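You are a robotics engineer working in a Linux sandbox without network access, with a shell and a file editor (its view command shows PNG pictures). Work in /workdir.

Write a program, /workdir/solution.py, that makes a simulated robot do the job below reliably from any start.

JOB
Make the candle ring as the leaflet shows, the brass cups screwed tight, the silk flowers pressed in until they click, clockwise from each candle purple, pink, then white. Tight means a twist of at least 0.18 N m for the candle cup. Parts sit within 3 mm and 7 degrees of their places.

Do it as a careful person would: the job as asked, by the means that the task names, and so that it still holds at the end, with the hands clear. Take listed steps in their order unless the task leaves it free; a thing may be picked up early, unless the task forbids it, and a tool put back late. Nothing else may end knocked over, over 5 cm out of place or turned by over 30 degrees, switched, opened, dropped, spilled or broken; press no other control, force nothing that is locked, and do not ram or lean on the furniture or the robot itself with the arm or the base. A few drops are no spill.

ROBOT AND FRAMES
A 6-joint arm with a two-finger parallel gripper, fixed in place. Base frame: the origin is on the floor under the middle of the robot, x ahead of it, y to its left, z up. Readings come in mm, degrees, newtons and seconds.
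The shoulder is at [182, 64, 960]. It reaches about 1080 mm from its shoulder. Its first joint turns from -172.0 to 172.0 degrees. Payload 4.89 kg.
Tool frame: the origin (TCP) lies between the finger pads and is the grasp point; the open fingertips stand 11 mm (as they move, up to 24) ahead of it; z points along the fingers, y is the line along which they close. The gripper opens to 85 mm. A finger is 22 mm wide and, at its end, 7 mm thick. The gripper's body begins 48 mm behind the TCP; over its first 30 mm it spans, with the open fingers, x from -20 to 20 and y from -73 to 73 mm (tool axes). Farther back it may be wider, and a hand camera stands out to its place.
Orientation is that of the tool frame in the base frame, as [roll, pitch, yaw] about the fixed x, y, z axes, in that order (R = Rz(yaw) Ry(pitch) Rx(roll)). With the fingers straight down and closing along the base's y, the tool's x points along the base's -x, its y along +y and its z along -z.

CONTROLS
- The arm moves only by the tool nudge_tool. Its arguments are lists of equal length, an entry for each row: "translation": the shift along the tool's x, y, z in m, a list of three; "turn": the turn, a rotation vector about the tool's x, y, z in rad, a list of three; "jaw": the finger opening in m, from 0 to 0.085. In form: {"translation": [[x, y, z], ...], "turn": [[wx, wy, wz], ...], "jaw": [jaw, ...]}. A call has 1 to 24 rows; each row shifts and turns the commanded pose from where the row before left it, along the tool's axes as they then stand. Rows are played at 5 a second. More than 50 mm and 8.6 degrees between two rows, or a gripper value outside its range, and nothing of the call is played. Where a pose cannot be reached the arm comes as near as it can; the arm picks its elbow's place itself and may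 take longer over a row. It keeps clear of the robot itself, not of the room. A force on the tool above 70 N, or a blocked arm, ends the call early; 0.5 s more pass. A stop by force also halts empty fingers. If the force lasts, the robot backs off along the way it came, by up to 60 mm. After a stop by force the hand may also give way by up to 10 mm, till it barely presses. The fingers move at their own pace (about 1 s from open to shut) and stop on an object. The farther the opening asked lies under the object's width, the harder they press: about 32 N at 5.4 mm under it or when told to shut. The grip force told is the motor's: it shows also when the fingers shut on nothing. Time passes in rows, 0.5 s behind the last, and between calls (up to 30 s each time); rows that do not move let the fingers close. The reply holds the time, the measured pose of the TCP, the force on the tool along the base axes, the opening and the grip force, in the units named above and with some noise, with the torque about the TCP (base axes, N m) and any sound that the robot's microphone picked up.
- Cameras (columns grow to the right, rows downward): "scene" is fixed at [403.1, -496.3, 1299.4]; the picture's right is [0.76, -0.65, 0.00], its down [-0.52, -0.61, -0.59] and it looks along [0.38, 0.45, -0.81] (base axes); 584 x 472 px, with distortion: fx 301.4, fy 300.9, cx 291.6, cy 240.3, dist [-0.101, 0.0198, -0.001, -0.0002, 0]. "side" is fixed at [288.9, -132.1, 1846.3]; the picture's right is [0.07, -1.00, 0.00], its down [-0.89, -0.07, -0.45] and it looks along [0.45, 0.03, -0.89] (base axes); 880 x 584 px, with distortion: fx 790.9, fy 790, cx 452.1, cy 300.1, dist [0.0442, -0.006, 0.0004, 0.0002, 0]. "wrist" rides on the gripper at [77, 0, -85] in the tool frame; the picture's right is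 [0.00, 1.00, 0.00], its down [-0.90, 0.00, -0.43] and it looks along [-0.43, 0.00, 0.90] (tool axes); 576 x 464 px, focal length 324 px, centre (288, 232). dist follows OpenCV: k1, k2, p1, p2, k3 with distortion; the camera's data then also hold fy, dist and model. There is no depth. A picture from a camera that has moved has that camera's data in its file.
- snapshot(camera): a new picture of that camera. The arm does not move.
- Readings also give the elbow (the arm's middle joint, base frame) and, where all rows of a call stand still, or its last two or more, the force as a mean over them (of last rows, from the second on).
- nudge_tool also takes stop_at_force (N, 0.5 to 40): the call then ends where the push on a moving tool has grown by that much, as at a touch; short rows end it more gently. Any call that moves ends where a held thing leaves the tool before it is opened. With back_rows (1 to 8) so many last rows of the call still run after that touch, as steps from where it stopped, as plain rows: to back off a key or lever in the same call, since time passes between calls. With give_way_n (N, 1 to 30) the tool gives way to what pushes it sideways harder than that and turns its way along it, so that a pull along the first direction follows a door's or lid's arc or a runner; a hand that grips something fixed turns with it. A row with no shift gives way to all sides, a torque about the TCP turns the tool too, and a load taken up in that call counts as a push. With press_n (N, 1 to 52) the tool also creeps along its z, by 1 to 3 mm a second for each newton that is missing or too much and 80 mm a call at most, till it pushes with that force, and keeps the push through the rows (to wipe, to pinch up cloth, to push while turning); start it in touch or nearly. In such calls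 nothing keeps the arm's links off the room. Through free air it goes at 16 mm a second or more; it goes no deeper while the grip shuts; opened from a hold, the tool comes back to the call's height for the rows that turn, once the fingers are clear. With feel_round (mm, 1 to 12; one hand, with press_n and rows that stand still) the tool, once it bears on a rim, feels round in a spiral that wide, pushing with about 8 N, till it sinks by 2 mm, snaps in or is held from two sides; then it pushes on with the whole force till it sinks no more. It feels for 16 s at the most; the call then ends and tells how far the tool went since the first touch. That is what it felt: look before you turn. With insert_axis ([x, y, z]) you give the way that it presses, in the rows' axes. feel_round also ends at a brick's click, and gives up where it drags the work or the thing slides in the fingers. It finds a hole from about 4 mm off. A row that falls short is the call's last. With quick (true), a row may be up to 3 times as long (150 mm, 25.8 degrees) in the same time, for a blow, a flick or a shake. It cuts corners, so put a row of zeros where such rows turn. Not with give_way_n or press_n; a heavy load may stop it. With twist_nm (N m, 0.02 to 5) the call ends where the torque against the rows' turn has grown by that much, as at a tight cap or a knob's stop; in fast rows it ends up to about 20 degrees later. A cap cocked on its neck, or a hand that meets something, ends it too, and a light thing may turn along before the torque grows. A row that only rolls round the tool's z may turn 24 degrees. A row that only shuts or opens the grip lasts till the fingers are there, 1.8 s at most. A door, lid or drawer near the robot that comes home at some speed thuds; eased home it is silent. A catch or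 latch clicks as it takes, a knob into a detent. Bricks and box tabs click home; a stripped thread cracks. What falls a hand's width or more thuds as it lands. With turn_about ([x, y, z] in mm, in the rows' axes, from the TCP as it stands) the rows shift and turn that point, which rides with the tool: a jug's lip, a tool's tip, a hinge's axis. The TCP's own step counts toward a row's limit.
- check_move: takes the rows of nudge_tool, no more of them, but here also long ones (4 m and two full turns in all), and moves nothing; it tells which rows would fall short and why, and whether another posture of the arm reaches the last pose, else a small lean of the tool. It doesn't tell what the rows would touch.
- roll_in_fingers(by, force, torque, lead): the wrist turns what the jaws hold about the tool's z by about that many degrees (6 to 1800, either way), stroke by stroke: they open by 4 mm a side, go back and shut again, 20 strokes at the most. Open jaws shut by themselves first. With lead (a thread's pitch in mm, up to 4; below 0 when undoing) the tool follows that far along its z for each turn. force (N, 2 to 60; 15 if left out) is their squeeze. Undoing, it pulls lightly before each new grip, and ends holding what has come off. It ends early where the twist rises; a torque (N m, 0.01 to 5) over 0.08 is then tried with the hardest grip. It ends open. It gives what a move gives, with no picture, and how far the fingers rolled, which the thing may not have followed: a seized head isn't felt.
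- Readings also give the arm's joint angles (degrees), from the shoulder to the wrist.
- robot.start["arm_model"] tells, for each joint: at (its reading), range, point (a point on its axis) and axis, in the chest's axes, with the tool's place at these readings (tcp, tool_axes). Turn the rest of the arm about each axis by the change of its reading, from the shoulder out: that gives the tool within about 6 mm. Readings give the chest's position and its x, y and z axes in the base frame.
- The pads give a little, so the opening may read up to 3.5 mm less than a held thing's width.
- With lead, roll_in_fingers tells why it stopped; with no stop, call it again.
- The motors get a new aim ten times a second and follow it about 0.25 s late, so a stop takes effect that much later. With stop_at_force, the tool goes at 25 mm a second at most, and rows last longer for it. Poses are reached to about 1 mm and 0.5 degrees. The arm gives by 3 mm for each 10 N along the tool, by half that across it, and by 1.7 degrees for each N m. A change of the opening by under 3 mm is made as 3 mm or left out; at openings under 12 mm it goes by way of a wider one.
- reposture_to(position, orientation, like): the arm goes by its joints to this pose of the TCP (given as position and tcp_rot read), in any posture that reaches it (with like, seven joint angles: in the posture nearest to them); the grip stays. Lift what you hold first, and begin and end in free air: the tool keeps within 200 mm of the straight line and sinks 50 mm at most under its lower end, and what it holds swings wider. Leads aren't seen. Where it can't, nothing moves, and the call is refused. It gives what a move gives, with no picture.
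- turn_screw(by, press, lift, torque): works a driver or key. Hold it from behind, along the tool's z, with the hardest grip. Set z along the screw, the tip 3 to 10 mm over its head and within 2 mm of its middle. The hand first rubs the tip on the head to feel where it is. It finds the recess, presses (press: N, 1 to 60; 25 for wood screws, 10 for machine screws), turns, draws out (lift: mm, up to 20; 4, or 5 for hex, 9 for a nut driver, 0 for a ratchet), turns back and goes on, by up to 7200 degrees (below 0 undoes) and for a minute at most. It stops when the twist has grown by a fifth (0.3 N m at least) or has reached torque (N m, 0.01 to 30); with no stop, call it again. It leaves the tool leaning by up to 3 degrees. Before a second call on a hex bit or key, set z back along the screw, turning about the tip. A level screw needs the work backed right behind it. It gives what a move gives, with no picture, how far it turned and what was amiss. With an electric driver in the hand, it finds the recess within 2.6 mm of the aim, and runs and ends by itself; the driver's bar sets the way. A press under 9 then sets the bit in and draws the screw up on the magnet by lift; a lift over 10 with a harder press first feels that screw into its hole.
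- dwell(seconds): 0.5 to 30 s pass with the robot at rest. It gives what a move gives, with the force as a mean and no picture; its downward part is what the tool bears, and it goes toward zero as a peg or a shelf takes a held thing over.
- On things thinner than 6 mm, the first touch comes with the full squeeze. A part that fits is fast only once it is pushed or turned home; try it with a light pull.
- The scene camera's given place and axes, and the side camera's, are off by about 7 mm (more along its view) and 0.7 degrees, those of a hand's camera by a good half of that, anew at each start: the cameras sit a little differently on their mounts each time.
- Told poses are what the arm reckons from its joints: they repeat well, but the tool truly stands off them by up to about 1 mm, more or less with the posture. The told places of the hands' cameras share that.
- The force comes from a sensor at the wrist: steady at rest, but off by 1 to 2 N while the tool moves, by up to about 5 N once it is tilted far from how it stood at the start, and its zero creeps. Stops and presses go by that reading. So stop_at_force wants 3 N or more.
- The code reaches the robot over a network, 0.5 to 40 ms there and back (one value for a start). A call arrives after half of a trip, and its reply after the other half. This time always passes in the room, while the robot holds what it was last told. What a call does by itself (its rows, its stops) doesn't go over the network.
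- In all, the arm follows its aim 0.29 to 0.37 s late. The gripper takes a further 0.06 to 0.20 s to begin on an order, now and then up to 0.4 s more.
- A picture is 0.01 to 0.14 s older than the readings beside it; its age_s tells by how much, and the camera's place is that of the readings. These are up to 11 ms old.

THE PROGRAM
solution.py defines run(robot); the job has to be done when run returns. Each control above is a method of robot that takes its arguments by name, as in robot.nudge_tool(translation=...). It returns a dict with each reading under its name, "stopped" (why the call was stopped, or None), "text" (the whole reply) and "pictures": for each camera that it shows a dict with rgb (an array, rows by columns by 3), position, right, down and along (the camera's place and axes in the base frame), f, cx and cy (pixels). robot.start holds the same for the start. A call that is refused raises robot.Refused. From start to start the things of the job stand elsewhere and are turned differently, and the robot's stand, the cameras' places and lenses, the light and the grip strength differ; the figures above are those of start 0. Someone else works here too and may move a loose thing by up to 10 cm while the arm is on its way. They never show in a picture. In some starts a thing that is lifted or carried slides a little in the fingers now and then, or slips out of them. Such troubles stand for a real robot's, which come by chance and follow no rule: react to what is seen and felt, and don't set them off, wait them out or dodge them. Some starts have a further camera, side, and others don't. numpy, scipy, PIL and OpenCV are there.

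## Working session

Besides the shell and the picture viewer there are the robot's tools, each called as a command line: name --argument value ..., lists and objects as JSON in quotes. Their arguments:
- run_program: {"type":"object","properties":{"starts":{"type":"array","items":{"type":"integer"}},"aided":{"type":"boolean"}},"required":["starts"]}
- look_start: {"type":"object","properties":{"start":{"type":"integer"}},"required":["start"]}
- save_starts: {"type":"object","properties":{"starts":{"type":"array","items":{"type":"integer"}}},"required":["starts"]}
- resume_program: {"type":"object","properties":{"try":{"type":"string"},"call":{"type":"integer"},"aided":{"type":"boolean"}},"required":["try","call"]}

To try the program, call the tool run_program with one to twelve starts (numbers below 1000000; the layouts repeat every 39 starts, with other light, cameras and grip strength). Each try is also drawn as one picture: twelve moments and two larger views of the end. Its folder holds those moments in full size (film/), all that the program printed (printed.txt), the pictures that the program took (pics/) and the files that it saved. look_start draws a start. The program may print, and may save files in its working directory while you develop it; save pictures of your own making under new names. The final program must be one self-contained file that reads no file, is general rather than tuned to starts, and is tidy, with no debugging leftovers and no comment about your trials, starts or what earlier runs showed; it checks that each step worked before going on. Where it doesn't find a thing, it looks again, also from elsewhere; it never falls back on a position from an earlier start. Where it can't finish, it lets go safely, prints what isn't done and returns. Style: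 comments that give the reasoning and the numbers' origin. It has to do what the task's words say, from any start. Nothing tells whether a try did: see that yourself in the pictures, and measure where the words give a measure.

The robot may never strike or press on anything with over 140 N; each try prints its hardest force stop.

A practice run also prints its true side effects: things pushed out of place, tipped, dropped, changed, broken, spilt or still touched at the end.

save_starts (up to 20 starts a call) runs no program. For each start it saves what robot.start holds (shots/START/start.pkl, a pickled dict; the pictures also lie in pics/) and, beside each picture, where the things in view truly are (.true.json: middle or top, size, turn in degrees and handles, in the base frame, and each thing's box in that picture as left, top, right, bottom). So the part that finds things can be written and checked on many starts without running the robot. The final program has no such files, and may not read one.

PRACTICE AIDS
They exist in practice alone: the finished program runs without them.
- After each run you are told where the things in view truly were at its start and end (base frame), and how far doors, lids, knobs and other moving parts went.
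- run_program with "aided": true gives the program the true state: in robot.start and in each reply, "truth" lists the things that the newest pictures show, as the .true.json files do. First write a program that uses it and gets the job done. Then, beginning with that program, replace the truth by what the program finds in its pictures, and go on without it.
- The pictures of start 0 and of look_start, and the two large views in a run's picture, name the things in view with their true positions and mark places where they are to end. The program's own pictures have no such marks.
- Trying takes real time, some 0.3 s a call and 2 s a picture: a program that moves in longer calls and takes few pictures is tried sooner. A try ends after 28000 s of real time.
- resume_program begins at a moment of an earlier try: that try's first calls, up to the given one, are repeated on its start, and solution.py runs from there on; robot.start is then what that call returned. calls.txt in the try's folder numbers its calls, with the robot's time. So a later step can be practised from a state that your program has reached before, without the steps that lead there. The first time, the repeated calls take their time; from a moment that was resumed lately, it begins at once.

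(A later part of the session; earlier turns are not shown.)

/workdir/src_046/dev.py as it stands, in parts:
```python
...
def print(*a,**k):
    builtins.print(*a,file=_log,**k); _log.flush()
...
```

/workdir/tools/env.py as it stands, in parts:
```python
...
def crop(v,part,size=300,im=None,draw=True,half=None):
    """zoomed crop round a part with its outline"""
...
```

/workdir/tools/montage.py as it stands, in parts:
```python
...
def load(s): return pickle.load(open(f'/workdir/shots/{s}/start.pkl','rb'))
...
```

run_program --starts '[105,106,107,108,109,110,111,112,113,114,115,116]'

```text
start 105: the program ran to its end; ended at 1689 s after 759 calls; force stops 0; side effects: none; picture: runs/046_start105/film.png
truly, at the start (base frame, mm): moss ring middle [704.0, 0.0, 761.0], turned -90.0 degrees; leaf collar middle [590.0, 240.0, 746.0], turned -76.0 degrees; dinner candle middle [771.0, 407.0, 811.0], turned -72.0 degrees; leaf collar middle [603.0, 367.0, 746.0], turned 95.0 degrees; dinner candle middle [796.0, 331.0, 811.0], turned -72.0 degrees; leaf collar middle [649.0, 535.0, 746.0], turned 78.0 degrees; dinner candle middle [822.0, 255.0, 811.0], turned -72.0 degrees; candle cup middle [685.0, 353.0, 754.0], turned 140.0 degrees; candle cup middle [507.0, 208.0, 754.0], turned 174.0 degrees; candle cup middle [681.0, 258.0, 754.0], turned -164.0 degrees; silk chrysanthemum middle [549.0, -227.0, 767.0], turned -90.0 degrees; silk chrysanthemum middle [929.0, -216.0, 761.0], turned 67.0 degrees; silk chrysanthemum middle [619.0, -490.0, 761.0], turned 114.0 degrees; silk rose middle [550.0, -311.0, 777.0], turned -90.0 degrees; silk rose middle [633.0, -392.0, 777.0], turned -90.0 degrees; silk rose middle [819.0, -228.0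, 771.0], turned 51.0 degrees
truly, at the end (base frame, mm): moss ring middle [703.0, -1.0, 761.0], turned -89.0 degrees; leaf collar middle [816.0, 0.0, 768.0], turned -98.0 degrees; dinner candle middle [643.0, 98.0, 851.0], turned -132.0 degrees; leaf collar middle [644.0, -101.0, 768.0], turned 41.0 degrees; dinner candle middle [644.0, -101.0, 851.0], turned -122.0 degrees; leaf collar middle [643.0, 98.0, 768.0], turned 51.0 degrees; dinner candle middle [817.0, 0.0, 851.0], turned -101.0 degrees; candle cup middle [643.0, 98.0, 792.0], turned -95.0 degrees; candle cup middle [816.0, 0.0, 792.0], turned -173.0 degrees; candle cup middle [645.0, -102.0, 792.0], turned 68.0 degrees; silk chrysanthemum middle [700.0, 114.0, 785.0], turned -25.0 degrees; silk chrysanthemum middle [603.0, -59.0, 785.0], turned -88.0 degrees; silk chrysanthemum middle [802.0, -59.0, 785.0], turned 165.0 degrees; silk rose middle [760.0, -99.0, 795.0], turned 18.0 degrees; silk rose middle [588.0, -3.0, 795.0], turned -54.0 degrees; silk rose middle [757.0, 100.0, 795.0], turned 70.0 degrees
Looking again: the collar is not where it was.
The candle ring is complete.

start 106: the program ran to its end; ended at 1776 s after 765 calls; force stops 0; side effects: none; picture: runs/046_start106/film.png
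truly, at the start (base frame, mm): moss ring middle [604.0, -50.0, 761.0], turned -90.0 degrees; leaf collar middle [478.0, 150.0, 746.0], turned -90.0 degrees; dinner candle middle [623.0, 327.0, 811.0], turned -83.0 degrees; leaf collar middle [527.0, 260.0, 746.0], turned -160.0 degrees; dinner candle middle [633.0, 248.0, 811.0], turned -83.0 degrees; leaf collar middle [587.0, 428.0, 746.0], turned -166.0 degrees; dinner candle middle [643.0, 168.0, 811.0], turned -83.0 degrees; candle cup middle [713.0, 466.0, 754.0], turned -119.0 degrees; candle cup middle [746.0, 226.0, 754.0], turned -101.0 degrees; candle cup middle [801.0, 271.0, 754.0], turned -125.0 degrees; silk chrysanthemum middle [446.0, -264.0, 767.0], turned -87.0 degrees; silk chrysanthemum middle [741.0, -485.0, 761.0], turned 18.0 degrees; silk chrysanthemum middle [828.0, -290.0, 761.0], turned -179.0 degrees; silk rose middle [450.0, -348.0, 777.0], turned -87.0 degrees; silk rose middle [518.0, -531.0, 771.0], turned -26.0 degrees; silk rose middle [610.0, -258.0, 777.0], turned -87.0 degrees
truly, at the end (base frame, mm): moss ring middle [601.0, -48.0, 761.0], turned -90.0 degrees; leaf collar middle [715.0, -49.0, 768.0], turned -107.0 degrees; dinner candle middle [543.0, 51.0, 851.0], turned -133.0 degrees; leaf collar middle [542.0, -148.0, 768.0], turned 155.0 degrees; dinner candle middle [542.0, -148.0, 851.0], turned -135.0 degrees; leaf collar middle [543.0, 51.0, 768.0], turned 158.0 degrees; dinner candle middle [715.0, -49.0, 851.0], turned -90.0 degrees; candle cup middle [543.0, 51.0, 792.0], turned 151.0 degrees; candle cup middle [715.0, -49.0, 792.0], turned 178.0 degrees; candle cup middle [542.0, -148.0, 792.0], turned -161.0 degrees; silk chrysanthemum middle [601.0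, 67.0, 785.0], turned -79.0 degrees; silk chrysanthemum middle [500.0, -105.0, 785.0], turned -67.0 degrees; silk chrysanthemum middle [699.0, -106.0, 785.0], turned -20.0 degrees; silk rose middle [658.0, -150.0, 795.0], turned -109.0 degrees; silk rose middle [658.0, 52.0, 795.0], turned 26.0 degrees; silk rose middle [486.0, -47.0, 795.0], turned -15.0 degrees
Looking again: the fingers did not close on the collar.
The candle ring is complete.

start 107: the program ran to its end; ended at 1561 s after 716 calls; force stops 0; side effects: none; picture: runs/046_start107/film.png
truly, at the start (base frame, mm): moss ring middle [604.0, -150.0, 761.0], turned -90.0 degrees; leaf collar middle [478.0, 50.0, 746.0], turned -90.0 degrees; dinner candle middle [627.0, 225.0, 811.0], turned -87.0 degrees; leaf collar middle [513.0, 297.0, 746.0], turned 25.0 degrees; dinner candle middle [631.0, 145.0, 811.0], turned -87.0 degrees; leaf collar middle [452.0, 176.0, 746.0], turned 94.0 degrees; dinner candle middle [635.0, 65.0, 811.0], turned -87.0 degrees; candle cup middle [750.0, 81.0, 754.0], turned 16.0 degrees; candle cup middle [684.0, 329.0, 754.0], turned 80.0 degrees; candle cup middle [551.0, 105.0, 754.0], turned 28.0 degrees; silk chrysanthemum middle [702.0, -444.0, 761.0], turned -142.0 degrees; silk chrysanthemum middle [531.0, -441.0, 767.0], turned -87.0 degrees; silk chrysanthemum middle [617.0, -518.0, 767.0], turned -87.0 degrees; silk rose middle [450.0, -447.0, 777.0], turned -87.0 degrees; silk rose middle [758.0, -611.0, 771.0], turned -102.0 degrees; silk rose middle [691.0, -360.0, 771.0], turned 9.0 degrees
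truly, at the end (base frame, mm): moss ring middle [603.0, -149.0, 761.0], turned -91.0 degrees; leaf collar middle [717.0, -151.0, 768.0], turned -114.0 degrees; dinner candle middle [546.0, -48.0, 851.0], turned -132.0 degrees; leaf collar middle [544.0, -48.0, 768.0], turned -12.0 degrees; dinner candle middle [542.0, -247.0, 851.0], turned -132.0 degrees; leaf collar middle [543.0, -248.0, 768.0], turned 45.0 degrees; dinner candle middle [716.0, -151.0, 851.0], turned -94.0 degrees; candle cup middle [545.0, -49.0, 792.0], turned -20.0 degrees; candle cup middle [542.0, -248.0, 792.0], turned 132.0 degrees; candle cup middle [716.0, -151.0, 792.0], turned 85.0 degrees; silk chrysanthemum middle [699.0, -208.0, 785.0], turned 32.0 degrees; silk chrysanthemum middle [500.0, -206.0, 785.0], turned 100.0 degrees; silk chrysanthemum middle [604.0, -34.0, 785.0], turned -101.0 degrees; silk rose middle [658.0, -251.0, 795.0], turned -127.0 degrees; silk rose middle [661.0, -51.0, 795.0], turned -92.0 degrees; silk rose middle [487.0, -146.0, 795.0], turned 7.0 degrees
Looking again: the cup is not where it was.
The candle ring is complete.

start 108: the program ran to its end; ended at 1625 s after 732 calls; force stops 0; side effects: none; picture: runs/046_start108/film.png
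truly, at the start (base frame, mm): moss ring middle [804.0, 0.0, 761.0], turned -90.0 degrees; leaf collar middle [688.0, 240.0, 746.0], turned -89.0 degrees; dinner candle middle [820.0, 372.0, 811.0], turned -84.0 degrees; leaf collar middle [707.0, 342.0, 746.0], turned 68.0 degrees; dinner candle middle [829.0, 292.0, 811.0], turned -84.0 degrees; leaf collar middle [970.0, 236.0, 746.0], turned -106.0 degrees; dinner candle middle [838.0, 213.0, 811.0], turned -84.0 degrees; candle cup middle [650.0, 464.0, 754.0], turned 38.0 degrees; candle cup middle [891.0, 479.0, 754.0], turned 159.0 degrees; candle cup middle [712.0, 433.0, 754.0], turned 9.0 degrees; silk chrysanthemum middle [653.0, -205.0, 767.0], turned -90.0 degrees; silk chrysanthemum middle [898.0, -437.0, 761.0], turned 166.0 degrees; silk chrysanthemum middle [705.0, -508.0, 761.0], turned -4.0 degrees; silk rose middle [653.0, -288.0, 777.0], turned -90.0 degrees; silk rose middle [735.0, -370.0, 777.0], turned -90.0 degrees; silk rose middle [817.0, -206.0, 777.0], turned -90.0 degrees
truly, at the end (base frame, mm): moss ring middle [803.0, 0.0, 761.0], turned -90.0 degrees; leaf collar middle [917.0, 0.0, 768.0], turned -98.0 degrees; dinner candle middle [744.0, 99.0, 851.0], turned -121.0 degrees; leaf collar middle [745.0, -101.0, 768.0], turned 32.0 degrees; dinner candle middle [745.0, -100.0, 851.0], turned -120.0 degrees; leaf collar middle [745.0, 98.0, 768.0], turned -120.0 degrees; dinner candle middle [917.0, 0.0, 851.0], turned -90.0 degrees; candle cup middle [917.0, 0.0, 792.0], turned 100.0 degrees; candle cup middle [744.0, 99.0, 792.0], turned -125.0 degrees; candle cup middle [745.0, -101.0, 792.0], turned -133.0 degrees; silk chrysanthemum middle [801.0, 115.0, 785.0], turned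 -30.0 degrees; silk chrysanthemum middle [703.0, -58.0, 785.0], turned -39.0 degrees; silk chrysanthemum middle [903.0, -57.0, 785.0], turned -115.0 degrees; silk rose middle [861.0, -101.0, 795.0], turned -104.0 degrees; silk rose middle [688.0, 0.0, 795.0], turned -7.0 degrees; silk rose middle [860.0, 100.0, 795.0], turned -35.0 degrees
Looking again: the fingers did not close on the collar.
The candle ring is complete.

start 109: the program ran to its end; ended at 2729 s after 1201 calls; force stops 0; side effects: none; picture: runs/046_start109/film.png
truly, at the start (base frame, mm): moss ring middle [610.0, -2.0, 761.0], turned -89.0 degrees; leaf collar middle [465.0, 207.0, 746.0], turned -94.0 degrees; dinner candle middle [643.0, 390.0, 811.0], turned -90.0 degrees; leaf collar middle [553.0, 321.0, 746.0], turned 20.0 degrees; dinner candle middle [643.0, 310.0, 811.0], turned -90.0 degrees; leaf collar middle [577.0, 507.0, 746.0], turned -53.0 degrees; dinner candle middle [643.0, 230.0, 811.0], turned -90.0 degrees; candle cup middle [709.0, 264.0, 754.0], turned -71.0 degrees; candle cup middle [730.0, 422.0, 754.0], turned -115.0 degrees; candle cup middle [574.0, 195.0, 754.0], turned 4.0 degrees; silk chrysanthemum middle [472.0, -222.0, 767.0], turned -90.0 degrees; silk chrysanthemum middle [554.0, -304.0, 767.0], turned -90.0 degrees; silk chrysanthemum middle [437.0, -501.0, 761.0], turned 167.0 degrees; silk rose middle [430.0, -310.0, 771.0], turned -175.0 degrees; silk rose middle [570.0, -481.0, 771.0], turned 3.0 degrees; silk rose middle [636.0, -224.0, 777.0], turned -90.0 degrees
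truly, at the end (base frame, mm): moss ring middle [607.0, -4.0, 761.0], turned -88.0 degrees; leaf collar middle [721.0, 0.0, 768.0], turned -116.0 degrees; dinner candle middle [545.0, 94.0, 851.0], turned -142.0 degrees; leaf collar middle [551.0, -105.0, 768.0], turned 8.0 degrees; dinner candle middle [552.0, -106.0, 851.0], turned -112.0 degrees; leaf collar middle [545.0, 93.0, 768.0], turned -97.0 degrees; dinner candle middle [721.0, -1.0, 851.0], turned -120.0 degrees; candle cup middle [551.0, -106.0, 792.0], turned -154.0 degrees; candle cup middle [545.0, 93.0, 792.0], turned -132.0 degrees; candle cup middle [720.0, -1.0, 792.0], turned -8.0 degrees; silk chrysanthemum middle [507.0, -66.0, 785.0], turned 89.0 degrees; silk chrysanthemum middle [603.0, 111.0, 785.0], turned -112.0 degrees; silk chrysanthemum middle [706.0, -59.0, 785.0], turned 75.0 degrees; silk rose middle [667.0, -103.0, 795.0], turned -114.0 degrees; silk rose middle [659.0, 98.0, 795.0], turned 92.0 degrees; silk rose middle [492.0, -8.0, 795.0], turned -41.0 degrees
Looking again: a move was cut short: stopped in row 5: the held thing left the tool; the commanded pose is now the measured one.
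Looking again: the fingers did not close on the collar.
Looking again: the cup is not in the fingers as meant.
Looking again: the white is not in the fingers as meant.
Looking again: a move was cut short: stopped in row 8: the held thing left the tool; the commanded pose is now the measured one.
Looking again: the white is not in the fingers as meant.
The candle ring is complete.

start 110: the program ran to its end; ended at 1658 s after 737 calls; force stops 0; side effects: none; picture: runs/046_start110/film.png
truly, at the start (base frame, mm): moss ring middle [654.0, -100.0, 761.0], turned -90.0 degrees; leaf collar middle [550.0, 111.0, 746.0], turned -93.0 degrees; dinner candle middle [693.0, 290.0, 811.0], turned -90.0 degrees; leaf collar middle [505.0, 218.0, 746.0], turned -99.0 degrees; dinner candle middle [693.0, 210.0, 811.0], turned -90.0 degrees; leaf collar middle [600.0, 403.0, 746.0], turned -85.0 degrees; dinner candle middle [693.0, 130.0, 811.0], turned -90.0 degrees; candle cup middle [796.0, 206.0, 754.0], turned -96.0 degrees; candle cup middle [607.0, 215.0, 754.0], turned -61.0 degrees; candle cup middle [490.0, 292.0, 754.0], turned 174.0 degrees; silk chrysanthemum middle [518.0, -307.0, 767.0], turned -90.0 degrees; silk chrysanthemum middle [837.0, -353.0, 761.0], turned 11.0 degrees; silk chrysanthemum middle [780.0, -617.0, 761.0], turned -117.0 degrees; silk rose middle [471.0, -424.0, 771.0], turned -98.0 degrees; silk rose middle [606.0, -511.0, 771.0], turned 71.0 degrees; silk rose middle [682.0, -308.0, 777.0], turned -90.0 degrees
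truly, at the end (base frame, mm): moss ring middle [652.0, -100.0, 761.0], turned -90.0 degrees; leaf collar middle [593.0, -199.0, 768.0], turned -123.0 degrees; dinner candle middle [594.0, -1.0, 851.0], turned -135.0 degrees; leaf collar middle [765.0, -101.0, 768.0], turned -129.0 degrees; dinner candle middle [593.0, -200.0, 851.0], turned -120.0 degrees; leaf collar middle [593.0, -1.0, 768.0], turned -121.0 degrees; dinner candle middle [766.0, -101.0, 851.0], turned -98.0 degrees; candle cup middle [593.0, -1.0, 792.0], turned 172.0 degrees; candle cup middle [593.0, -200.0, 792.0], turned -141.0 degrees; candle cup middle [766.0, -101.0, 792.0], turned 167.0 degrees; silk chrysanthemum middle [550.0, -159.0, 785.0], turned 87.0 degrees; silk chrysanthemum middle [751.0, -158.0, 785.0], turned -89.0 degrees; silk chrysanthemum middle [652.0, 15.0, 785.0], turned -119.0 degrees; silk rose middle [709.0, -202.0, 795.0], turned -105.0 degrees; silk rose middle [707.0, -1.0, 795.0], turned 110.0 degrees; silk rose middle [537.0, -100.0, 795.0], turned -36.0 degrees
The candle ring is complete.

start 111: the program ran to its end; ended at 1788 s after 781 calls; force stops 0; side effects: none; picture: runs/046_start111/film.png
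truly, at the start (base frame, mm): moss ring middle [604.0, 0.0, 761.0], turned -90.0 degrees; leaf collar middle [480.0, 225.0, 746.0], turned -116.0 degrees; dinner candle middle [655.0, 391.0, 811.0], turned -94.0 degrees; leaf collar middle [484.0, 341.0, 746.0], turned -89.0 degrees; dinner candle middle [649.0, 311.0, 811.0], turned -94.0 degrees; leaf collar middle [491.0, 447.0, 746.0], turned 31.0 degrees; dinner candle middle [644.0, 231.0, 811.0], turned -94.0 degrees; candle cup middle [576.0, 343.0, 754.0], turned 112.0 degrees; candle cup middle [738.0, 379.0, 754.0], turned 123.0 degrees; candle cup middle [795.0, 212.0, 754.0], turned -116.0 degrees; silk chrysanthemum middle [456.0, -219.0, 767.0], turned -89.0 degrees; silk chrysanthemum middle [540.0, -300.0, 767.0], turned -89.0 degrees; silk chrysanthemum middle [815.0, -359.0, 761.0], turned -157.0 degrees; silk rose middle [458.0, -303.0, 777.0], turned -89.0 degrees; silk rose middle [456.0, -464.0, 771.0], turned -83.0 degrees; silk rose middle [717.0, -313.0, 771.0], turned -61.0 degrees
truly, at the end (base frame, mm): moss ring middle [603.0, -1.0, 761.0], turned -90.0 degrees; leaf collar middle [717.0, -1.0, 768.0], turned -136.0 degrees; dinner candle middle [544.0, 99.0, 851.0], turned -146.0 degrees; leaf collar middle [544.0, -101.0, 768.0], turned -142.0 degrees; dinner candle middle [544.0, -100.0, 851.0], turned -146.0 degrees; leaf collar middle [544.0, 99.0, 768.0], turned -2.0 degrees; dinner candle middle [716.0, -1.0, 851.0], turned -94.0 degrees; candle cup middle [716.0, -2.0, 792.0], turned -41.0 degrees; candle cup middle [544.0, 99.0, 792.0], turned 129.0 degrees; candle cup middle [543.0, -100.0, 792.0], turned -146.0 degrees; silk chrysanthemum middle [501.0, -59.0,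 785.0], turned 126.0 degrees; silk chrysanthemum middle [602.0, 115.0, 785.0], turned -90.0 degrees; silk chrysanthemum middle [700.0, -59.0, 785.0], turned 59.0 degrees; silk rose middle [659.0, -100.0, 795.0], turned 25.0 degrees; silk rose middle [488.0, 0.0, 795.0], turned -24.0 degrees; silk rose middle [659.0, 100.0, 795.0], turned 28.0 degrees
The candle ring is complete.

start 112: the program ran to its end; ended at 1887 s after 829 calls; force stops 0; side effects: none; picture: runs/046_start112/film.png
truly, at the start (base frame, mm): moss ring middle [705.0, -106.0, 761.0], turned -90.0 degrees; leaf collar middle [613.0, 101.0, 746.0], turned -89.0 degrees; dinner candle middle [732.0, 305.0, 811.0], turned -89.0 degrees; leaf collar middle [554.0, 240.0, 746.0], turned 84.0 degrees; dinner candle middle [733.0, 225.0, 811.0], turned -89.0 degrees; leaf collar middle [608.0, 347.0, 746.0], turned 88.0 degrees; dinner candle middle [735.0, 145.0, 811.0], turned -89.0 degrees; candle cup middle [665.0, 203.0, 754.0], turned -117.0 degrees; candle cup middle [818.0, 130.0, 754.0], turned 14.0 degrees; candle cup middle [838.0, 234.0, 754.0], turned 136.0 degrees; silk chrysanthemum middle [610.0, -611.0, 761.0], turned 83.0 degrees; silk chrysanthemum middle [822.0, -482.0, 761.0], turned 58.0 degrees; silk chrysanthemum middle [724.0, -475.0, 767.0], turned -89.0 degrees; silk rose middle [559.0, -398.0, 777.0], turned -89.0 degrees; silk rose middle [563.0, -529.0, 771.0], turned 28.0 degrees; silk rose middle [810.0, -351.0, 771.0], turned 117.0 degrees
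truly, at the end (base frame, mm): moss ring middle [704.0, -105.0, 761.0], turned -89.0 degrees; leaf collar middle [646.0, -205.0, 768.0], turned -134.0 degrees; dinner candle middle [644.0, -6.0, 851.0], turned -134.0 degrees; leaf collar middle [817.0, -103.0, 768.0], turned 54.0 degrees; dinner candle middle [646.0, -205.0, 851.0], turned -149.0 degrees; leaf collar middle [644.0, -6.0, 768.0], turned 51.0 degrees; dinner candle middle [817.0, -103.0, 851.0], turned -105.0 degrees; candle cup middle [817.0, -104.0, 792.0], turned -151.0 degrees; candle cup middle [646.0, -205.0, 792.0], turned -133.0 degrees; candle cup middle [643.0, -6.0, 792.0], turned 160.0 degrees; silk chrysanthemum middle [803.0, -162.0, 785.0], turned 135.0 degrees; silk chrysanthemum middle [604.0, -163.0, 785.0], turned -80.0 degrees; silk chrysanthemum middle [700.0, 11.0, 785.0], turned -8.0 degrees; silk rose middle [761.0, -205.0, 795.0], turned -131.0 degrees; silk rose middle [587.0, -105.0, 795.0], turned 51.0 degrees; silk rose middle [758.0, -6.0, 795.0], turned -160.0 degrees
Looking again: the cup is not where it was.
The candle ring is complete.

start 113: the program ran to its end; ended at 1624 s after 727 calls; force stops 0; side effects: none; picture: runs/046_start113/film.png
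truly, at the start (base frame, mm): moss ring middle [700.0, -61.0, 761.0], turned -92.0 degrees; leaf collar middle [604.0, 153.0, 746.0], turned -89.0 degrees; dinner candle middle [684.0, 346.0, 811.0], turned -89.0 degrees; leaf collar middle [590.0, 275.0, 746.0], turned -69.0 degrees; dinner candle middle [685.0, 266.0, 811.0], turned -89.0 degrees; leaf collar middle [576.0, 414.0, 746.0], turned 52.0 degrees; dinner candle middle [687.0, 186.0, 811.0], turned -89.0 degrees; candle cup middle [872.0, 168.0, 754.0], turned -84.0 degrees; candle cup middle [775.0, 465.0, 754.0], turned -83.0 degrees; candle cup middle [714.0, 421.0, 754.0], turned -3.0 degrees; silk chrysanthemum middle [572.0, -272.0, 767.0], turned -90.0 degrees; silk chrysanthemum middle [834.0, -304.0, 761.0], turned 45.0 degrees; silk chrysanthemum middle [736.0, -436.0, 767.0], turned -90.0 degrees; silk rose middle [838.0, -393.0, 771.0], turned -7.0 degrees; silk rose middle [576.0, -523.0, 771.0], turned -78.0 degrees; silk rose middle [736.0, -274.0, 777.0], turned -90.0 degrees
truly, at the end (base frame, mm): moss ring middle [698.0, -60.0, 761.0], turned -92.0 degrees; leaf collar middle [811.0, -64.0, 768.0], turned -99.0 degrees; dinner candle middle [642.0, 42.0, 851.0], turned -141.0 degrees; leaf collar middle [637.0, -158.0, 768.0], turned -117.0 degrees; dinner candle middle [636.0, -158.0, 851.0], turned -149.0 degrees; leaf collar middle [642.0, 42.0, 768.0], turned 15.0 degrees; dinner candle middle [812.0, -63.0, 851.0], turned -96.0 degrees; candle cup middle [636.0, -158.0, 792.0], turned 59.0 degrees; candle cup middle [642.0, 41.0, 792.0], turned 95.0 degrees; candle cup middle [812.0, -64.0, 792.0], turned -59.0 degrees; silk chrysanthemum middle [595.0, -115.0, 785.0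], turned 88.0 degrees; silk chrysanthemum middle [794.0, -120.0, 785.0], turned 36.0 degrees; silk chrysanthemum middle [700.0, 56.0, 785.0], turned -9.0 degrees; silk rose middle [757.0, 39.0, 795.0], turned 63.0 degrees; silk rose middle [752.0, -161.0, 795.0], turned -32.0 degrees; silk rose middle [583.0, -56.0, 795.0], turned -32.0 degrees
The candle ring is complete.

start 114: the program ran to its end; ended at 1725 s after 769 calls; force stops 0; side effects: none; picture: runs/046_start114/film.png
truly, at the start (base frame, mm): moss ring middle [586.0, -56.0, 761.0], turned -90.0 degrees; leaf collar middle [535.0, 165.0, 746.0], turned -3.0 degrees; dinner candle middle [645.0, 321.0, 811.0], turned -88.0 degrees; leaf collar middle [468.0, 266.0, 746.0], turned -90.0 degrees; dinner candle middle [647.0, 241.0, 811.0], turned -88.0 degrees; leaf collar middle [508.0, 425.0, 746.0], turned 9.0 degrees; dinner candle middle [649.0, 161.0, 811.0], turned -88.0 degrees; candle cup middle [654.0, 432.0, 754.0], turned -57.0 degrees; candle cup middle [556.0, 330.0, 754.0], turned 169.0 degrees; candle cup middle [736.0, 148.0, 754.0], turned 1.0 degrees; silk chrysanthemum middle [478.0, -262.0, 767.0], turned -93.0 degrees; silk chrysanthemum middle [555.0, -349.0, 767.0], turned -93.0 degrees; silk chrysanthemum middle [754.0, -457.0, 761.0], turned 144.0 degrees; silk rose middle [641.0, -528.0, 771.0], turned 24.0 degrees; silk rose middle [449.0, -508.0, 771.0], turned -18.0 degrees; silk rose middle [642.0, -273.0, 777.0], turned -93.0 degrees
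truly, at the end (base frame, mm): moss ring middle [585.0, -56.0, 761.0], turned -90.0 degrees; leaf collar middle [526.0, -156.0, 768.0], turned -39.0 degrees; dinner candle middle [526.0, 44.0, 851.0], turned -134.0 degrees; leaf collar middle [698.0, -57.0, 768.0], turned -127.0 degrees; dinner candle middle [526.0, -155.0, 851.0], turned -141.0 degrees; leaf collar middle [526.0, 44.0, 768.0], turned -36.0 degrees; dinner candle middle [698.0, -57.0, 851.0], turned -88.0 degrees; candle cup middle [527.0, 44.0, 792.0], turned -163.0 degrees; candle cup middle [699.0, -57.0, 792.0], turned 173.0 degrees; candle cup middle [526.0, -155.0, 792.0], turned 8.0 degrees; silk chrysanthemum middle [483.0, -113.0, 785.0], turned 85.0 degrees; silk chrysanthemum middle [585.0, 60.0, 785.0], turned -80.0 degrees; silk chrysanthemum middle [682.0, -113.0, 785.0], turned 4.0 degrees; silk rose middle [641.0, 42.0, 795.0], turned 173.0 degrees; silk rose middle [642.0, -156.0, 795.0], turned -56.0 degrees; silk rose middle [470.0, -54.0, 795.0], turned -3.0 degrees
The candle ring is complete.

start 115: the program ran to its end; ended at 1677 s after 719 calls; force stops 0; side effects: none; picture: runs/046_start115/film.png
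truly, at the start (base frame, mm): moss ring middle [654.0, -50.0, 761.0], turned -90.0 degrees; leaf collar middle [542.0, 154.0, 746.0], turned -90.0 degrees; dinner candle middle [678.0, 321.0, 811.0], turned -86.0 degrees; leaf collar middle [544.0, 261.0, 746.0], turned -149.0 degrees; dinner candle middle [683.0, 241.0, 811.0], turned -86.0 degrees; leaf collar middle [575.0, 432.0, 746.0], turned 56.0 degrees; dinner candle middle [688.0, 161.0, 811.0], turned -86.0 degrees; candle cup middle [762.0, 164.0, 754.0], turned -3.0 degrees; candle cup middle [488.0, 342.0, 754.0], turned 176.0 degrees; candle cup middle [824.0, 384.0, 754.0], turned 126.0 degrees; silk chrysanthemum middle [672.0, -549.0, 761.0], turned 106.0 degrees; silk chrysanthemum middle [589.0, -371.0, 767.0], turned -83.0 degrees; silk chrysanthemum middle [698.0, -281.0, 761.0], turned 44.0 degrees; silk rose middle [508.0, -382.0, 777.0], turned -83.0 degrees; silk rose middle [599.0, -454.0, 777.0], turned -83.0 degrees; silk rose middle [865.0, -436.0, 771.0], turned -74.0 degrees
truly, at the end (base frame, mm): moss ring middle [651.0, -54.0, 761.0], turned -92.0 degrees; leaf collar middle [764.0, -57.0, 768.0], turned -107.0 degrees; dinner candle middle [596.0, 48.0, 851.0], turned -131.0 degrees; leaf collar middle [589.0, -151.0, 768.0], turned 164.0 degrees; dinner candle middle [590.0, -152.0, 851.0], turned -146.0 degrees; leaf collar middle [595.0, 48.0, 768.0], turned 26.0 degrees; dinner candle middle [765.0, -57.0, 851.0], turned -101.0 degrees; candle cup middle [589.0, -152.0, 792.0], turned -162.0 degrees; candle cup middle [765.0, -57.0, 792.0], turned 135.0 degrees; candle cup middle [595.0, 47.0, 792.0], turned -89.0 degrees; silk chrysanthemum middle [748.0, -115.0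, 785.0], turned 141.0 degrees; silk chrysanthemum middle [654.0, 62.0, 785.0], turned -78.0 degrees; silk chrysanthemum middle [548.0, -108.0, 785.0], turned -13.0 degrees; silk rose middle [705.0, -154.0, 795.0], turned -12.0 degrees; silk rose middle [536.0, -50.0, 795.0], turned -26.0 degrees; silk rose middle [712.0, 43.0, 795.0], turned -74.0 degrees
Looking again: the collar is not where it was.
The candle ring is complete.

start 116: the program ran to its end; ended at 1888 s after 848 calls; force stops 0; side effects: none; picture: runs/046_start116/film.png
truly, at the start (base frame, mm): moss ring middle [625.0, 5.0, 761.0], turned -92.0 degrees; leaf collar middle [467.0, 260.0, 746.0], turned -154.0 degrees; dinner candle middle [643.0, 390.0, 811.0], turned -90.0 degrees; leaf collar middle [786.0, 279.0, 746.0], turned -157.0 degrees; dinner candle middle [643.0, 310.0, 811.0], turned -90.0 degrees; leaf collar middle [498.0, 476.0, 746.0], turned -140.0 degrees; dinner candle middle [643.0, 230.0, 811.0], turned -90.0 degrees; candle cup middle [458.0, 364.0, 754.0], turned 145.0 degrees; candle cup middle [712.0, 485.0, 754.0], turned -29.0 degrees; candle cup middle [572.0, 217.0, 754.0], turned 140.0 degrees; silk chrysanthemum middle [462.0, -223.0, 767.0], turned -88.0 degrees; silk chrysanthemum middle [547.0, -302.0, 767.0], turned -88.0 degrees; silk chrysanthemum middle [631.0, -381.0, 767.0], turned -88.0 degrees; silk rose middle [620.0, -486.0, 771.0], turned -83.0 degrees; silk rose middle [836.0, -362.0, 771.0], turned -162.0 degrees; silk rose middle [710.0, -272.0, 771.0], turned 73.0 degrees
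truly, at the end (base frame, mm): moss ring middle [625.0, 7.0, 761.0], turned -92.0 degrees; leaf collar middle [737.0, 3.0, 768.0], turned 179.0 degrees; dinner candle middle [570.0, 109.0, 851.0], turned -142.0 degrees; leaf collar middle [569.0, 109.0, 768.0], turned -170.0 degrees; dinner candle middle [561.0, -90.0, 851.0], turned -143.0 degrees; leaf collar middle [561.0, -91.0, 768.0], turned 161.0 degrees; dinner candle middle [739.0, 2.0, 851.0], turned -105.0 degrees; candle cup middle [738.0, 2.0, 792.0], turned 84.0 degrees; candle cup middle [570.0, 109.0, 792.0], turned -138.0 degrees; candle cup middle [562.0, -90.0, 792.0], turned 77.0 degrees; silk chrysanthemum middle [721.0, -55.0, 785.0], turned -137.0 degrees; silk chrysanthemum middle [521.0, -47.0, 785.0], turned 129.0 degrees; silk chrysanthemum middle [628.0, 122.0, 785.0], turned -86.0 degrees; silk rose middle [509.0, 13.0, 795.0], turned -9.0 degrees; silk rose middle [686.0, 103.0, 795.0], turned -91.0 degrees; silk rose middle [676.0, -94.0, 795.0], turned 85.0 degrees
Looking again: no room to set the white down.
Looking again: the fingers met something on the way to the white.
The candle ring is complete.
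```

```bash
cd /workdir; md5sum solution.py; ls runs/046_start109 runs/046_start109/film; python -c "
from PIL import Image; import glob
for f in sorted(glob.glob('runs/046_start109/film/*'))[-4:]+['runs/046_start109/film.png']: print(f, Image.open(f).size)"; ls runs/046_start109/pics | tail -4
```

```text
660bec95159dd65b6e392f2e383dee27  solution.py
runs/046_start109:
calls.txt
film
film.png
pics
printed.txt
solution.py

runs/046_start109/film:
00_0s.png
01_61s.png
02_121s.png
03_199s.png
04_313s.png
05_508s.png
06_952s.png
07_1220s.png
08_1510s.png
09_1864s.png
10_2296s.png
11_2729s.png
runs/046_start109/film/08_1510s.png (640, 400)
runs/046_start109/film/09_1864s.png (640, 400)
runs/046_start109/film/10_2296s.png (640, 400)
runs/046_start109/film/11_2729s.png (640, 400)
runs/046_start109/film.png (1280, 1000)
994_wrist.json
994_wrist.png
997_wrist.json
997_wrist.png
```

View /workdir/runs/046_start109/film.png

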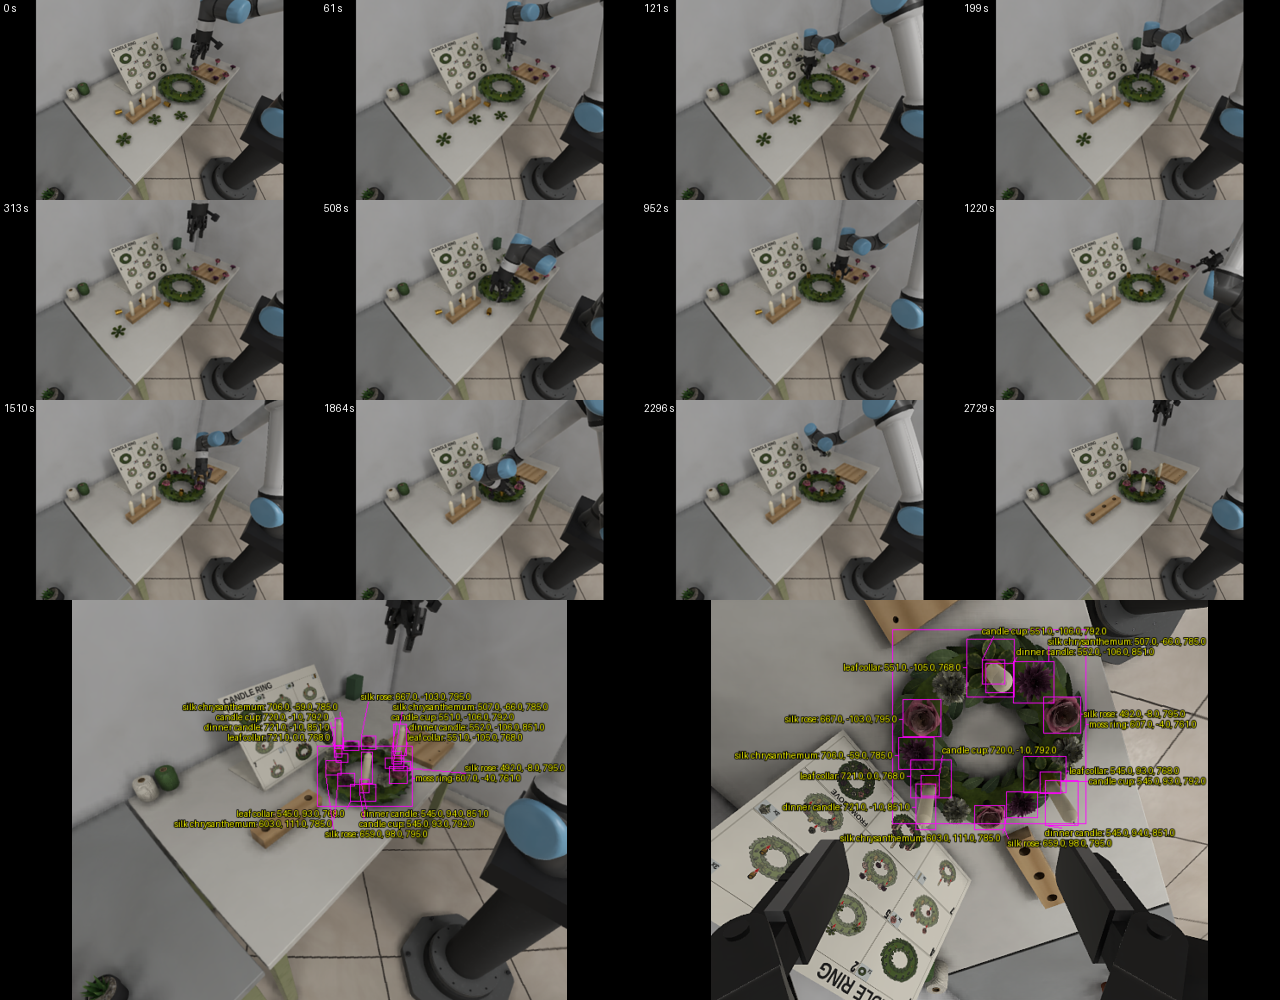

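```bash
cd /workdir && python - <<'EOF'
from PIL import Image, ImageDraw
import glob, json, re, numpy as np
C={105:(703,-1),106:(601,-48),107:(603,-149),108:(803,0),109:(607,-4),110:(652,-100),111:(603,-1),112:(704,-105),113:(698,-60),114:(585,-56),115:(651,-54),116:(625,7)}
out=Image.new('RGB',(4*400,3*400))
for i,(s,c) in enumerate(C.items()):
    f=max(glob.glob(f'runs/046_start{s}/pics/*_wrist.png'),key=lambda f:int(re.findall(r'(\d+)_wrist',f)[0]))
    j=json.load(open(f[:-3]+'json'))
    d=np.array([*c,795.])-j['position']; z=d@j['along']; fo=j.get('f',324)
    u,v=j['cx']+fo*(d@j['right'])/z, j['cy']+fo*(d@j['down'])/z; r=fo*190/z
    im=Image.open(f).convert('RGB').crop((int(u-r),int(v-r),int(u+r),int(v+r))).resize((400,400),Image.LANCZOS)
    im=im.point(lambda x:int(255*(x/255)**0.75))
    ImageDraw.Draw(im).text((4,4),str(s),fill=(255,0,0)); out.paste(im,(400*(i%4),400*(i//4)))
out.save('v/end046.png'); print('ok')
EOF
head -c 600 runs/046_start109/calls.txt; echo; for s in $(seq 105 116); do echo -n "$s:$(grep -c -i snap\\b runs/046_start$s/calls.txt) "; done
```

```text
ok
1 2.4 s nudge_tool
2 2.4 s snapshot
3 5.9 s nudge_tool
4 5.9 s snapshot
5 8.2 s nudge_tool
6 8.2 s snapshot
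7 10.9 s nudge_tool
8 10.9 s snapshot
9 13.2 s nudge_tool
10 13.2 s snapshot
11 15.6 s nudge_tool
12 15.6 s snapshot
13 18.5 s nudge_tool
14 18.6 s snapshot
15 21.1 s nudge_tool
16 21.1 s snapshot
17 23.8 s nudge_tool
18 25.9 s nudge_tool
19 27.9 s nudge_tool
20 31.3 s nudge_tool
21 32.2 s nudge_tool
22 34.1 s nudge_tool
23 35.0 s nudge_tool
24 36.3 s nudge_tool
25 47.9 s nudge_tool
26 50.2 s nudge_tool
27 50.2 s snapshot
28 53.2 s nudge_tool
29 53.2 s snapshot
30 57.0 s nudge_tool
31 57
105:0 106:0 107:0 108:0 109:0 110:0 111:0 112:0 113:0 114:0 115:0 116:0 
```

View /workdir/v/end046.png

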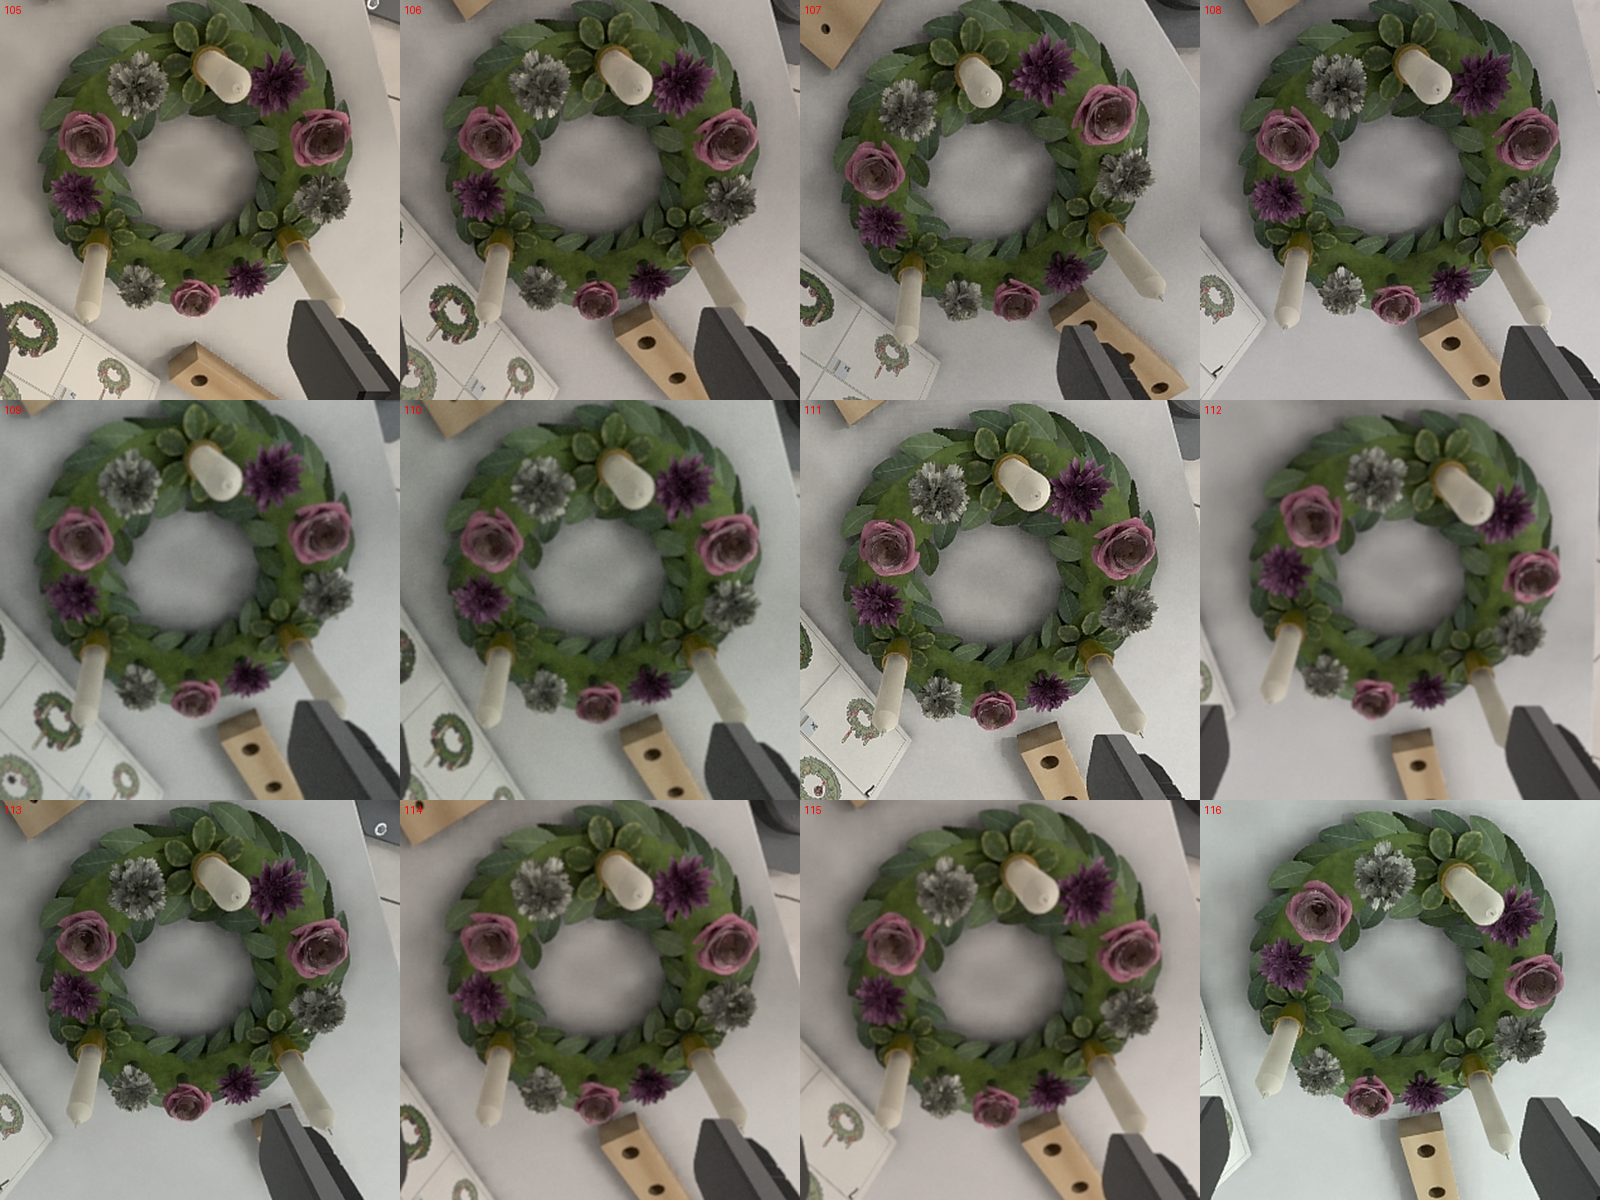

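```bash
cd /workdir && cmp solution.py runs/046_start116/solution.py && echo same; cat runs/046_start116/printed.txt; ls runs/046_start116/film
```

```text
same
Looking again: no room to set the white down.
Looking again: the fingers met something on the way to the white.
The candle ring is complete.
00_0s.png
01_48s.png
02_96s.png
03_158s.png
04_221s.png
05_371s.png
06_563s.png
07_888s.png
08_1155s.png
09_1423s.png
10_1664s.png
11_1888s.png
```

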